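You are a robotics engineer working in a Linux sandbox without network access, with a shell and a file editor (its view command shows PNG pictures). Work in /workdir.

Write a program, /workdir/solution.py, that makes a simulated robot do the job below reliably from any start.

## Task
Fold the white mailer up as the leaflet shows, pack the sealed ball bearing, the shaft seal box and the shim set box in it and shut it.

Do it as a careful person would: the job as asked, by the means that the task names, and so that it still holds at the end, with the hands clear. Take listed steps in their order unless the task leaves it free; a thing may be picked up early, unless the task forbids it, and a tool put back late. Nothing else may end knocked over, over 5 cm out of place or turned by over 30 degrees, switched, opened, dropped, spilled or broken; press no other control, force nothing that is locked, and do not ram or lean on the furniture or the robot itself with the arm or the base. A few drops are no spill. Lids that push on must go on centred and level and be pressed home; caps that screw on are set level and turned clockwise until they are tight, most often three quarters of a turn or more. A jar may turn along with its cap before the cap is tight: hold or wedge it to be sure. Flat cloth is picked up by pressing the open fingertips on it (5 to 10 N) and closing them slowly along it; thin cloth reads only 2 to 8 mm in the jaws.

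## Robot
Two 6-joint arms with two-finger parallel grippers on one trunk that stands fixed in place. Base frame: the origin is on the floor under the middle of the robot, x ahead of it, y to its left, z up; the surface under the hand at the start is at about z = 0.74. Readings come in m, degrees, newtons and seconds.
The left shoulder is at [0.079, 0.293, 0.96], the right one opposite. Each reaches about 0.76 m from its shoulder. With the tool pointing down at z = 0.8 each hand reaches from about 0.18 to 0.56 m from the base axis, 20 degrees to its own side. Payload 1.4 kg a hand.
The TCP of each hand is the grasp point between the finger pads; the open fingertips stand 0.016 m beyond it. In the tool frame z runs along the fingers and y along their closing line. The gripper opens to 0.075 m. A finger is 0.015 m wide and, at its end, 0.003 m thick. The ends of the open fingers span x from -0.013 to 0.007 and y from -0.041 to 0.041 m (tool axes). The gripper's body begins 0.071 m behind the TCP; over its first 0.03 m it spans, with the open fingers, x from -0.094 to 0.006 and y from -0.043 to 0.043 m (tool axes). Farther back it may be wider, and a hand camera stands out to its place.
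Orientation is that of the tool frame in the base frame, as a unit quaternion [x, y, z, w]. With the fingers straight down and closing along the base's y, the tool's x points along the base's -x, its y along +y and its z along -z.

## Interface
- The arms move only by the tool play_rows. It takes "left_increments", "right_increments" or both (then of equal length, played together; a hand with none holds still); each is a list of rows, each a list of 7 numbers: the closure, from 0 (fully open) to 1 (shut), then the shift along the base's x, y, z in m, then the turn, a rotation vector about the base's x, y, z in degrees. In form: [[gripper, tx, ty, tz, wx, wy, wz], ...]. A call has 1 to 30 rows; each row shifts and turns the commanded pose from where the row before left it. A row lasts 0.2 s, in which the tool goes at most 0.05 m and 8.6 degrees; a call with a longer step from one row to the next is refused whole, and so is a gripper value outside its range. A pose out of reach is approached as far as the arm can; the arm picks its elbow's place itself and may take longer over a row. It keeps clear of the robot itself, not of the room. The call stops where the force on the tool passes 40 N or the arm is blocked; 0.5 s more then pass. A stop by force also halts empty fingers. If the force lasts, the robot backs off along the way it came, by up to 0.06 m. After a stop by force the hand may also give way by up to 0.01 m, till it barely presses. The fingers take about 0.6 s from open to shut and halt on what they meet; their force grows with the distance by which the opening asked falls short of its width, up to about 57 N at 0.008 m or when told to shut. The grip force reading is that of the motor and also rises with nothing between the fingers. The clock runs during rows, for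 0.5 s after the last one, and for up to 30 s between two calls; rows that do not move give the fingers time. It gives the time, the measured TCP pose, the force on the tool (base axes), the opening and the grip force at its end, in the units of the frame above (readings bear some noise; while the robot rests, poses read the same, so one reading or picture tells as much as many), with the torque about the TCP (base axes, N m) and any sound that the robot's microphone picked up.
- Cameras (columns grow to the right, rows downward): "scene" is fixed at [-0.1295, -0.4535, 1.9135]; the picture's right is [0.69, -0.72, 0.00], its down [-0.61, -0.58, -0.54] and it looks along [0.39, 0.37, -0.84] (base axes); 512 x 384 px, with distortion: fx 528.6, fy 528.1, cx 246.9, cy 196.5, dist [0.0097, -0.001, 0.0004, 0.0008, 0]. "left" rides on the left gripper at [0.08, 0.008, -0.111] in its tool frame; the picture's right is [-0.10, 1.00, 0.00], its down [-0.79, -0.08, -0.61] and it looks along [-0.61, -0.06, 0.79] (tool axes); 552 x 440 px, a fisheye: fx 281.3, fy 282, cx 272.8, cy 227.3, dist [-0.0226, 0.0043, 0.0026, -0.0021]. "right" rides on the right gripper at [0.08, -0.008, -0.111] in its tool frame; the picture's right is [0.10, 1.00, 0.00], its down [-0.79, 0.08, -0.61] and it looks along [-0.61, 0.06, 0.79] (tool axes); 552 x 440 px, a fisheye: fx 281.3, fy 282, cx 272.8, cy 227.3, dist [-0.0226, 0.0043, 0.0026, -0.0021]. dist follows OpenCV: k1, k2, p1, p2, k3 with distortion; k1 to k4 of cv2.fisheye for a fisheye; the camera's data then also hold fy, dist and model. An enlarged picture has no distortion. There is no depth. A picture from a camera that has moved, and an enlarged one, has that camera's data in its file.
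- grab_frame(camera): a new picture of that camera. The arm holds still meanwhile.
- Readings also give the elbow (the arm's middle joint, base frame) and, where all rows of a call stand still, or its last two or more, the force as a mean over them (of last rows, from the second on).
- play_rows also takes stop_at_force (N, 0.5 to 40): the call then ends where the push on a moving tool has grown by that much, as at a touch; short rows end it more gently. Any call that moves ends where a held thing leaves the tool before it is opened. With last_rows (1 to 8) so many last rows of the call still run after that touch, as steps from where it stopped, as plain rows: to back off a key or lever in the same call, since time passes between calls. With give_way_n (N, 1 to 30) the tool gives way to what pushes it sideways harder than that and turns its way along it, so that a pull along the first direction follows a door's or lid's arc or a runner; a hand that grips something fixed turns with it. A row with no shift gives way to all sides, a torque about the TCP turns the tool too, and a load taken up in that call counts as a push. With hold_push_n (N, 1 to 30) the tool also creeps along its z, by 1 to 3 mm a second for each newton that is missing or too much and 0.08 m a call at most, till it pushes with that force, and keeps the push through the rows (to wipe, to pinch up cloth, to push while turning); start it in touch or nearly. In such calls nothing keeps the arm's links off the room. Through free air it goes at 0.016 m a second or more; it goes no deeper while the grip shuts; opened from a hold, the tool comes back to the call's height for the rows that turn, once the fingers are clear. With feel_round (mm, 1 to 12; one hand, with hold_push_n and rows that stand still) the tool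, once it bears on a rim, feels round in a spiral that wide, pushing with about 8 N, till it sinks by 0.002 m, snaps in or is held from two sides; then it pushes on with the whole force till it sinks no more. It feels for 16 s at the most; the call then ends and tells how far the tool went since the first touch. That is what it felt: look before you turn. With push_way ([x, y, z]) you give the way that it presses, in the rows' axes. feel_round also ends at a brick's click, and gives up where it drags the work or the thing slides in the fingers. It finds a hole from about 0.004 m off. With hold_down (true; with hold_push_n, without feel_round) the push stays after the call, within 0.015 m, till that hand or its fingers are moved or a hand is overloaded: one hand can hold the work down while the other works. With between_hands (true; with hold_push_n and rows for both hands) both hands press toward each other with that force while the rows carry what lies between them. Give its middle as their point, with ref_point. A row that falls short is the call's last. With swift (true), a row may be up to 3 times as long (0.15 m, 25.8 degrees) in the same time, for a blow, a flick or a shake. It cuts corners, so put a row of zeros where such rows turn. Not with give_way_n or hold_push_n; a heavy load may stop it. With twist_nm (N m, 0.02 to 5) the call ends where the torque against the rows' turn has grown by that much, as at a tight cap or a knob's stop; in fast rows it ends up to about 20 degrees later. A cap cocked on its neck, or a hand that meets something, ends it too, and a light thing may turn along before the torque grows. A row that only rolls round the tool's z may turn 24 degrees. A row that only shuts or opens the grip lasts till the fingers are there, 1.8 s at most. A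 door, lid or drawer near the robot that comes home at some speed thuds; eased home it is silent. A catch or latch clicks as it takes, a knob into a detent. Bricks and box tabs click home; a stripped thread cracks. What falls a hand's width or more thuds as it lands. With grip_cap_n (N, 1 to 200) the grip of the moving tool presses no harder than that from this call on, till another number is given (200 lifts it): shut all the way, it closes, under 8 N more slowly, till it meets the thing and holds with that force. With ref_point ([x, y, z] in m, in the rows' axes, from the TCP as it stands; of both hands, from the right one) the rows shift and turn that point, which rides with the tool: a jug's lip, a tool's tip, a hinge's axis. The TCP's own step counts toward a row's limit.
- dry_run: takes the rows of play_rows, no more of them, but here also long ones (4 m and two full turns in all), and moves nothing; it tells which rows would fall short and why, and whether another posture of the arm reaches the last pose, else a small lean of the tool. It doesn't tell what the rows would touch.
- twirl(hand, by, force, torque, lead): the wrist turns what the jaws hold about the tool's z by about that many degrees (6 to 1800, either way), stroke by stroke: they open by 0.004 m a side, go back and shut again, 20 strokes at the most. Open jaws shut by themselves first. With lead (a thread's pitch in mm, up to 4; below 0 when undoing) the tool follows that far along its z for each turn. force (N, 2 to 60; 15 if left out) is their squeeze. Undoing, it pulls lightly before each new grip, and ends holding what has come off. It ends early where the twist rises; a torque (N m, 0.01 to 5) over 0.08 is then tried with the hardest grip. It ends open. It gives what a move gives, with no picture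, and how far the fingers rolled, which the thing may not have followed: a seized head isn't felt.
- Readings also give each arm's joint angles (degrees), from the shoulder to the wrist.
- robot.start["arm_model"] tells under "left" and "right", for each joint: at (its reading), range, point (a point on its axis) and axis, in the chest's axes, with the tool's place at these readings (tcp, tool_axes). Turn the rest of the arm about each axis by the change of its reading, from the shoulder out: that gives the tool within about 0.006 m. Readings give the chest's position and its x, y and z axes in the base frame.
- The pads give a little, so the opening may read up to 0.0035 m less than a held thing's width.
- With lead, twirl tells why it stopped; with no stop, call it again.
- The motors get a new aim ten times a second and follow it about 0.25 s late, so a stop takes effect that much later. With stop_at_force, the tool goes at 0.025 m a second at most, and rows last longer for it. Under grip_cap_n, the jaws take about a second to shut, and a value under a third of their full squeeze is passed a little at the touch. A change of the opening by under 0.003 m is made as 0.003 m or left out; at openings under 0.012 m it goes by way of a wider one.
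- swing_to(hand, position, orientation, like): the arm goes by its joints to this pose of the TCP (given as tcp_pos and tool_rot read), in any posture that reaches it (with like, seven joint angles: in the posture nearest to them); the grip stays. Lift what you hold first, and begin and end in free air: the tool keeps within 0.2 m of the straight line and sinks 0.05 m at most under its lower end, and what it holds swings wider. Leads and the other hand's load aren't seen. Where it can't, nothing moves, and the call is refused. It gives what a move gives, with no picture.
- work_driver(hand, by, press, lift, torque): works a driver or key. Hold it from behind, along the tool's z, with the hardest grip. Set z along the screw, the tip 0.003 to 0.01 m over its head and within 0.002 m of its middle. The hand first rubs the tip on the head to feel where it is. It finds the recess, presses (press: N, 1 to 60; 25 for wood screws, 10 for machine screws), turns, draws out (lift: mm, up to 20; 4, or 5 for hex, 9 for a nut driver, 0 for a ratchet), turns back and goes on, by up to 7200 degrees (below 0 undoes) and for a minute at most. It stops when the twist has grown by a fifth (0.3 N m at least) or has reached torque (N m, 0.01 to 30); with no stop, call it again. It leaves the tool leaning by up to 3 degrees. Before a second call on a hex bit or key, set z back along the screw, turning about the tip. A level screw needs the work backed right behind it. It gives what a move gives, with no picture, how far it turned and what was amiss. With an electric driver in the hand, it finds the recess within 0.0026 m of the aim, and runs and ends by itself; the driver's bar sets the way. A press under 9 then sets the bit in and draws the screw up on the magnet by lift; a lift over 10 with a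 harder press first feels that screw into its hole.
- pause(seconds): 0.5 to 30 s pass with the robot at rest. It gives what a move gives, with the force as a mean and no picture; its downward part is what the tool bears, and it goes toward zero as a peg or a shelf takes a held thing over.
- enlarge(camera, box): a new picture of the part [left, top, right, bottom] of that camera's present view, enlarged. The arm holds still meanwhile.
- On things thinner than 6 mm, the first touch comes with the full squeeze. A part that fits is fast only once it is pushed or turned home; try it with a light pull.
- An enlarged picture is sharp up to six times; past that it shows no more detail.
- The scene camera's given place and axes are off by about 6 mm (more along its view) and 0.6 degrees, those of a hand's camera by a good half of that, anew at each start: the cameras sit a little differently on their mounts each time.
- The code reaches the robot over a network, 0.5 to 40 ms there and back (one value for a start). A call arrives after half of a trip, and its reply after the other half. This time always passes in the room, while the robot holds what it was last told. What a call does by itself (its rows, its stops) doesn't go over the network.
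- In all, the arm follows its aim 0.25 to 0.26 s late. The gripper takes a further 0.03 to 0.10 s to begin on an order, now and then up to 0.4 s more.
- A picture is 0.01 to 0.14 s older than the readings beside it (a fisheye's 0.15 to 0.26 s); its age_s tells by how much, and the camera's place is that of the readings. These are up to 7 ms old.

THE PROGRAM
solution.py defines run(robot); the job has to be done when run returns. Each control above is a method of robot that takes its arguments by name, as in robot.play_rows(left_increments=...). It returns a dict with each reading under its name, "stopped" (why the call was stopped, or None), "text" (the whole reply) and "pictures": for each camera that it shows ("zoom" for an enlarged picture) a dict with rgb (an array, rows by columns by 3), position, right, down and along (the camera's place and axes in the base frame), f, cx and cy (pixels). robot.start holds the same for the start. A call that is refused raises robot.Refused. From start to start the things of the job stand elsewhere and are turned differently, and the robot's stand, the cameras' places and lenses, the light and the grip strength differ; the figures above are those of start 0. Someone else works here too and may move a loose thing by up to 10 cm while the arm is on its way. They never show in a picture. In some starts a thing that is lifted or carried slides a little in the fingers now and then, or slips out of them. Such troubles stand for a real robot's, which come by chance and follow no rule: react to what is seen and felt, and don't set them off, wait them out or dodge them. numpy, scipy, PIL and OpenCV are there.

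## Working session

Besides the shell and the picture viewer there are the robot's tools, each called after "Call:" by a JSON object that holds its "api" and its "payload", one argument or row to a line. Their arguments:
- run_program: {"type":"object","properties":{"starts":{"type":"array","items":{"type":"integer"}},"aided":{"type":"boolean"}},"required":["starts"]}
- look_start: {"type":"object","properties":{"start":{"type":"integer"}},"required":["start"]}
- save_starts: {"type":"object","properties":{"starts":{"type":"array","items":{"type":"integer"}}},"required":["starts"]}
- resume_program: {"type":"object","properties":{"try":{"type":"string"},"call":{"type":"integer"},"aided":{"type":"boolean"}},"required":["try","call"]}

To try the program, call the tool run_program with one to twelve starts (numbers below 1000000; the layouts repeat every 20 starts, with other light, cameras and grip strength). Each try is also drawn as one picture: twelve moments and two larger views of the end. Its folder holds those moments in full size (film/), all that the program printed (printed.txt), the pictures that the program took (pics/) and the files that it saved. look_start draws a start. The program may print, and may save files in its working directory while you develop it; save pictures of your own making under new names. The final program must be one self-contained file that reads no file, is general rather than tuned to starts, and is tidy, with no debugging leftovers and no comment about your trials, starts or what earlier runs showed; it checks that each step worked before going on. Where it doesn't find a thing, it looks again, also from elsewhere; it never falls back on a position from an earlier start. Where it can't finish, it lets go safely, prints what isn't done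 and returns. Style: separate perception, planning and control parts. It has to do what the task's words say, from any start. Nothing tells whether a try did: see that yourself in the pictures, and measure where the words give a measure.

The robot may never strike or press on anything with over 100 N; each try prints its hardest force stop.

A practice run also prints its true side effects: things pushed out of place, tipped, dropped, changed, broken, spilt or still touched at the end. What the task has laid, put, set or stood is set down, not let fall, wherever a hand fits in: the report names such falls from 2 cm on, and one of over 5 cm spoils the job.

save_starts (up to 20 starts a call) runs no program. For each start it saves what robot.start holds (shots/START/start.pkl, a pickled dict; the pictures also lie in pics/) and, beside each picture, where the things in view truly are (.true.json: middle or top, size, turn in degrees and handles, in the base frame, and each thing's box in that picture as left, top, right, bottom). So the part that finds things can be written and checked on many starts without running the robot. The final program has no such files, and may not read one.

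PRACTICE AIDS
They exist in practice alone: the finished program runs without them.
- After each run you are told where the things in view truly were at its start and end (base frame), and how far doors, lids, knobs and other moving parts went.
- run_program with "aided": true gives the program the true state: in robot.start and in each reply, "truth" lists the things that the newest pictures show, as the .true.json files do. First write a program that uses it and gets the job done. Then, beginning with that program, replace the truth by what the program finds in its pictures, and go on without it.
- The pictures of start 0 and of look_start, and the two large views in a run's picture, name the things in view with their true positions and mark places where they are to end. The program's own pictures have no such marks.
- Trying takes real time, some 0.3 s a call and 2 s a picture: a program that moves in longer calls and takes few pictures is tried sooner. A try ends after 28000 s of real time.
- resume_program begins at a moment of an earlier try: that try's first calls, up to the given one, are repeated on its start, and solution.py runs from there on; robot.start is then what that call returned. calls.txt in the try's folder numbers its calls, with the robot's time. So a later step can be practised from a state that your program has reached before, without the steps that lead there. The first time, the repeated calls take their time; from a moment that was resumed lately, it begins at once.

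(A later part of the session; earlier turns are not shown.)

```bash
cd /workdir && ls && wc -l src/*.py
```

```text
__pycache__
ck
dev.py
exp.py
lab.py
model.py
pics
pics.py
runs
shots
show.py
sim.py
solution.py
src
src_052
start0
tmp
  265 src/a_geometry.py
  374 src/b_sight.py
  425 src/c_plan.py
  230 src/d_arms.py
   95 src/e_eyes.py
  423 src/f_job.py
 1812 total
```

```bash
cd /workdir && cat lab.py exp.py solution.py tmp/f.sh
```

```text
"""dev harness: loads src/ parts, adds truth-based eyes, logging, checkpoints"""
import sys,glob,pickle,os,time,copy,inspect
sys.path.insert(0,'/workdir')
for _f in sorted(glob.glob('/workdir/src/[a-z]_*.py')): exec(compile(open(_f).read(),_f,'exec'),globals())
import dev
np.set_printoptions(precision=0,suppress=True,linewidth=170,floatmode='fixed')
AB=lambda n:''.join(w[0] for w in n.split()).upper()
class Tap:
    """wraps the robot: counts calls, logs notes and pictures"""
    def __init__(s,robot,out=None):
        s.robot=robot; s.Refused=robot.Refused; s.start=dict(robot.start); s.n=0; s.log=[]; s.truth={}; s.sim=bool(robot.start.get('sim')); s.tag=''; s.last=s.start; s.probe=None
        s.f=out or (sys.stdout if s.sim else open('log.txt','w')); s.resumed=s.start['time']>1 and not s.sim; s.seen={}; s.looks=[]
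        s.upd(s.start)
    def p(s,*a): print(*a,file=s.f,flush=True)
    def upd(s,r):
        for t in r.get('truth') or []:
            n=t['name'].replace('white mailer ','').replace('tuck flap','tuck'); s.truth[n]=t
    def __getattr__(s,name):
        if name.startswith('__'): raise AttributeError(name)
        def call(**k):
            r=getattr(s.robot,name)(**k); s.n+=1; s.upd(r); lite={a:b for a,b in r.items() if a not in('pictures','truth')}
            if name in('grab_frame','enlarge'): s.log.append(('pic',k['camera'],dict(list(r['pictures'].values())[0]),r.get('truth'),s.last,s.tag))
            elif name!='dry_run':
                s.last=lite; s.log.append(('move',lite,name,s.tag,k,s.probe() if s.probe else None))
                note=[x for x in r['text'].split('\n') if x and not x.startswith(('left_','right_','chest','time')) and 'allow a turn' not in x and 'stops so far' not in x]
                if note or r['stopped']: s.p('  NOTE',s.n,str(note)[:200],[(a,b) for a,b in r.items() if not a.startswith(('left','right','chest','time','text','stopped','pictures','truth'))])
            return r
        return call
    def angles(s,before=None):
        if 'white mailer' not in s.truth: return ''
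        t=s.truth['white mailer']; now={AB(n):round(x['now']) for n,x in sorted(s.truth.items()) if 'now' in x}
        now['box']=f"{t['centre'][0]*1e3:.0f},{t['centre'][1]*1e3:.0f},{t['centre'][2]*1e3-741:.0f},y{(t['yaw']+270)%360-180:.0f},t{t['tilt']:.0f}"
        for n in ('sealed ball bearing','shaft seal box','shim set box'):
            if n in s.truth:
                p=apply(inverse(dev.box_frame(s.truth)),s.truth[n]['centre'])/MM
                if abs(p[0])<70 and abs(p[1])<100: now[n.split()[1]]=f"{p[0]:.0f},{p[1]:.0f},{p[2]:.0f}"
        old=before if before is not None else {}
        ch={k:v for k,v in now.items() if (v!=old.get(k) if isinstance(v,str) else abs(v-old.get(k,0))>1.5)}; old.update(ch)
        return ' '.join(f'{k}={v}' for k,v in ch.items())
    def save(s):
        if s.sim:
            ims=[]
            for l in s.log:
                if l[0]=='pic' and l[2]['rgb'] is not None: im=l[2]['rgb'].copy(); cv2.putText(im,l[5],(4,16),0,.5,(255,255,0),1); ims.append(im)
            if ims: dev.montage(ims[::max(1,-(-len(ims)//12))][-12:],4,'/workdir/tmp/a.png',.85)
        else: pickle.dump((s.start,s.log),open('log.pkl','wb')); pickle.dump(s.looks,open('looks.pkl','wb'))
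_jf=Arm.joints_for; WORST={}
def _jf2(s,*a):
    q,m=_jf(s,*a)
    if m>1.5e-3 and m>WORST.get(s.hand,(0,))[0]: WORST[s.hand]=(round(float(m),3),np.degrees(q).round().astype(int).tolist())
    return q,m
Arm.joints_for=_jf2
class TruthEyes:
    def __init__(s,tap): s.tap=tap; s.read()
    def read(s):
        s.frame=dev.box_frame(s.tap.truth); s.angles={n:s.tap.truth.get(n,{}).get('now',0.) for n in PANELS if n!='floor'}
        s.items={n:pose(rot_z(t['yaw']),t['centre']) for n,t in s.tap.truth.items() if n in('sealed ball bearing','shaft seal box','shim set box')}
    parts={}
    def view(s,h): return None
    def in_box(s,p): return True
    def sight(s,part,view,floor=TABLE):
        s.look(); P=s.items[part.name].copy(); P[2,3]=floor; s.parts[part]=P; return True
    def look(s,*a,**k):
        s.tap.upd(dict(truth=s.tap.robot.truth(),time=0)); s.read(); return True
class Lab:
    """runs stages of the Job with per-call logging"""
    def __init__(s,robot,watch=None,out=None):
        s.tap=Tap(robot,out); s.arms=Arms(s.tap); s.done=[]; s.shown={}; s.watch=watch; s.draw=False; s.quiet=False; s.name=''
        s.no=0 if s.tap.sim else int(os.getcwd().split('start')[-1].split('_')[0])
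        if s.tap.sim: FLEX[:]=0; DROOP[:]=0; robot.arms=s.arms
        s.eyes=TruthEyes(s.tap) if s.tap.sim else Eyes(s.arms); s.job=Job(s.arms,s.eyes)
        if s.tap.resumed:
            c=pickle.load(open(s.nearest(s.tap.start),'rb')); s.restore(c); s.tap.upd(s.tap.start)
        s.tap.probe=lambda:{h:{k:copy.deepcopy(v) for k,v in s.arms.arm[h].__dict__.items() if k not in('chain','trail','errors')} for h in HANDS}
        play=s.arms.play; look=s.eyes.look
        def logged(rows,**k):
            ok=play(rows,**k); fr=[f for f in inspect.stack(0) if f.filename.endswith(('_job.py','exp.py','solution.py'))]
            if not any(f.function=='settle' for f in inspect.stack(0)[:3]): s.see(f'{fr[0].function}:{fr[0].lineno}'+''.join(f" x{f.frame.f_locals['effort']:.1f}{f.frame.f_locals['lead']:+.0f}" for f in inspect.stack(0) if f.function=='follow') if fr else '',list(rows),fr[0].function if fr else '')
            return ok
        def looked(*a,**k):
            t=time.process_time(); before=(s.eyes.frame,dict(s.eyes.angles),a,k); ok=look(*a,**k); f=s.eyes.last; T=s.tap.truth
            s.tap.looks.append((s.tap.n,before,[v.place for v in f.views],{h:s.arms.arm[h].errors for h in HANDS},dict(s.eyes.white)))
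            d=inverse(dev.box_frame(T))@f.frame if 'white mailer' in T else np.eye(4)
            s.tap.p(f'  LOOK[{s.tap.n}] {ok} m{f.matched} sp{f.spread[:2].max():.1f} at {f.frame[0,3]*1e3:.0f},{f.frame[1,3]*1e3:.0f},y{heading(f.frame):.0f} off {d[0,3]*1e3:.0f},{d[1,3]*1e3:.0f},y{heading(d):.1f}',' '.join(f"{AB(n)}={x:.0f}/{T.get(n,{}).get('now',0):.0f}" for n,x in f.angles.items() if abs(x-T.get(n,{}).get('now',0))>3 or (a and n in a[0])),f'{time.process_time()-t:.1f}s')
            return ok
        s.arms.play=logged
        sight=s.eyes.sight
        def sighted(part,view,*a):
            ok=sight(part,view,*a); P,sc=find_part(view,part,*a); t=s.tap.truth.get(part.name)
            s.tap.p(f'  SIGHT[{s.tap.n}] {part.colour} {sc:.2f}',*([P[:2,3]/MM,round(heading(P)),'truth',np.array(t['centre'])/MM,t['yaw']] if P is not None and t else [])); return ok
        if not s.tap.sim: s.eyes.look=looked; s.eyes.sight=sighted
    def key(s,r): return '%.1f_%d'%(r['time'],abs(round(1e3*(r['left_tcp_pos'][0]+3*r['right_tcp_pos'][1]))))
    def nearest(s,r):
        t,k=map(float,s.key(r).split('_')); far=lambda f:(lambda a:abs(float(a[1])-t)*10+abs(float(a[2])-k))(os.path.basename(f)[:-4].split('_'))
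        return min(glob.glob(f'/workdir/ck/{s.no}_*_*.pkl'),key=lambda f:(round(far(f)/3),-os.path.getmtime(f)))
    def state(s): return dict(arms={h:{k:v for k,v in s.arms.arm[h].__dict__.items() if k!='chain'} for h in HANDS},done=list(s.done),truth=s.tap.truth,n=s.tap.n,reply=s.tap.last,eyes={} if s.tap.sim else {k:v for k,v in s.eyes.__dict__.items() if k not in('arms','look','sight','last','lens','views')},job={k:v for k,v in s.job.__dict__.items() if k not in('arms','eyes')})
    def restore(s,c):
        for h in HANDS: s.arms.arm[h].__dict__.update(c['arms'][h])
        s.done=c['done']; s.tap.truth=c['truth']; s.tap.n=s.tap.start['n0']=c['n']; s.arms.reply=c['reply']; s.eyes.__dict__.update(c.get('eyes',{})); s.job.__dict__.update(c.get('job',{}))
    def see(s,tag,hands,fn):
        s.tap.tag=tag; a=s.arms; t=lambda P:apply(inverse(s.eyes.frame)@P,np.array(TIP)*MM)/MM; moving=fn in('go','park','let_go','hold','inspect','survey')
        if s.eyes.frame is None or (fn in('survey','inspect','let_go','park') and not WORST and not s.tap.sim): return
        if s.tap.sim:
            s.tap.upd(dict(truth=s.tap.robot.truth(),time=0))
            if s.draw and not moving: s.tap.grab_frame(camera='scene')
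        elif s.watch and not moving: s.tap.grab_frame(camera={'other':OTHER[hands[0]],'own':hands[0]}.get(s.watch,s.watch))
        rep=s.tap.robot.report() if s.tap.sim else ''; i=lambda v:','.join(f'{x:.0f}' for x in v+.001)
        line=f"[{s.tap.n}] {tag.split(':')[-1] if not moving else fn} "+' '.join(f"{h[0]}({i(t(a.where(h)))}) e({i(t(a.where(h))-t(a.aim(h)))}) w{a.opening(h):.0f}" for h in hands)+' '+s.tap.angles(s.shown)+' '+rep+(f' REACH {WORST}' if WORST else '')
        if not s.quiet or WORST or 'WARN' in rep: s.tap.p(line)
        WORST.clear()
    def stage(s,name,fn,*a):
        if name in s.done: return
        s.tap.p('--',name); fn(*a); s.done.append(name); s.tap.tag=name+' end'; s.tap.sim and s.eyes.look(); os.makedirs('/workdir/ck',exist_ok=True)
        if not s.tap.sim:
            s.arms.wait(.5); pickle.dump(s.state(),open(f"/workdir/ck/{s.no}_{s.key(s.arms.reply)}.pkl",'wb'))
        else: pickle.dump((s.state(),s.tap.robot.snap()),open(f'/workdir/ck/sim_{name}.pkl','wb'))
        s.tap.p(f'== {name} done: call {s.tap.n} t={s.arms.reply["time"]:.0f}',s.tap.angles())
from lab import *
def stages(L):
    J=L.job
    return ([] if L.tap.sim else [('survey',J.survey),('drag0',lambda:J.drag(pose(place=[.325,0,.74])))])+[('wing',J.raise_wing),('back',J.fold_back_wall),('drag',lambda:J.drag(pose(place=[.372,0,.74]))),('nip',J.start_front_wall),('front',J.fold_front_wall),
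            ('earsR',J.fold_ears,'right'),('earsL',J.fold_ears,'left'),('rollL',J.roll_side,'left'),('rollR',J.roll_side,'right'),
            ('shim',J.pack,PARTS[0]),('seal',J.pack,PARTS[1]),('bearing',J.pack,PARTS[2]),('wingL',J.twist_wing,'left'),('wingR',J.twist_wing,'right'),('tuck',J.twist_tuck),('shut',J.shut)]
UPTO='shut'; WATCH=dict(shut='other')
OK=dict(nip=lambda a:a['front wall']>12,wing=lambda a:a['right lid wing']>35,back=lambda a:a['back wall']>65,front=lambda a:a['front wall']>65,
        earsR=lambda a:min(a['right front ear'],a['right back ear'])>60,earsL=lambda a:min(a['left front ear'],a['left back ear'])>60,
        rollL=lambda a:a['left inner wall']>75 and a['left wall top']>75,rollR=lambda a:a['right inner wall']>75,tuck=lambda a:a['tuck']>45)
def fix(L):
    for h in HANDS: L.arms.arm[h].lost=True; L.arms.resume(h)
def run(robot):
    L=Lab(robot)
    try:
        if L.tap.resumed: fix(L)
        for n,f,*a in stages(L):
            L.watch=WATCH.get(n); L.stage(n,f,*a)
            if n==UPTO or (n==L.done[-1] and not OK.get(n,lambda a:True)({k:t.get("now") for k,t in L.tap.truth.items()})): break
    except Trouble as e: L.tap.p('TROUBLE',e)
    finally: L.tap.save()
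ITEMS=[('sealed ball bearing',(.477,.334),0),('shaft seal box',(.584,-.193),-78),('shim set box',(.42,-.291),17)]
if __name__=='__main__':
    import sim,argparse
    p=argparse.ArgumentParser(); p.add_argument('first'); p.add_argument('last',nargs='?'); p.add_argument('-q',action='store_true'); p.add_argument('-v',default='-35,30'); a=p.parse_args()
    S=sim.Sim(pose=(.325,0,0),items=ITEMS,erected=a.first in 'shim seal bearing wingL wingR tuck shut'.split()); S.view=eval(a.v); L=Lab(S); L.draw=not a.q; L.quiet=a.q; st=stages(L); names=[s[0] for s in st]; i=names.index(a.first); j=names.index(a.last or a.first)
    if a.first=='shim':
        for n,x in zip(S.hinges,[dict(F=89,B=89,L=-63,T=0,rW=42,lW=0).get(n,90) for n in S.hinges]):
            k=S.hinges.index(n); S.d.qpos[S.ha[k]]=S.rest[k]=np.radians(x); S.anchor[k]=0; S.sg[k]=1 if x>=0 else -1; S.emax[k]=np.radians(45 if x else 6)
        S.latched={'l','r'}; S.d.joint('card').qpos[0]=.375; S.m.qpos_spring[S.ha]=S.rest; S.step(10); L.eyes.look()
    elif i:
        c,d=pickle.load(open(f'/workdir/ck/sim_{names[i-1]}.pkl','rb')); S.load(d); L.restore(c); L.eyes.look(); L.tap.angles(L.shown)
    try:
        for n,f,*k in st[i:j+1]:
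            L.stage(n,f,*k)
            if not OK.get(n,lambda a:True)(L.eyes.angles): break
    finally: L.tap.save()
import sys; sys.path.insert(0,'/workdir'); from exp import run
sed -e 's/ b|i_[a-z ]*:[0-9]*//g' -e 's/ \(ball\|seal\|set\)=[-0-9,]*//g' | cut -c1-${1:-200}
```

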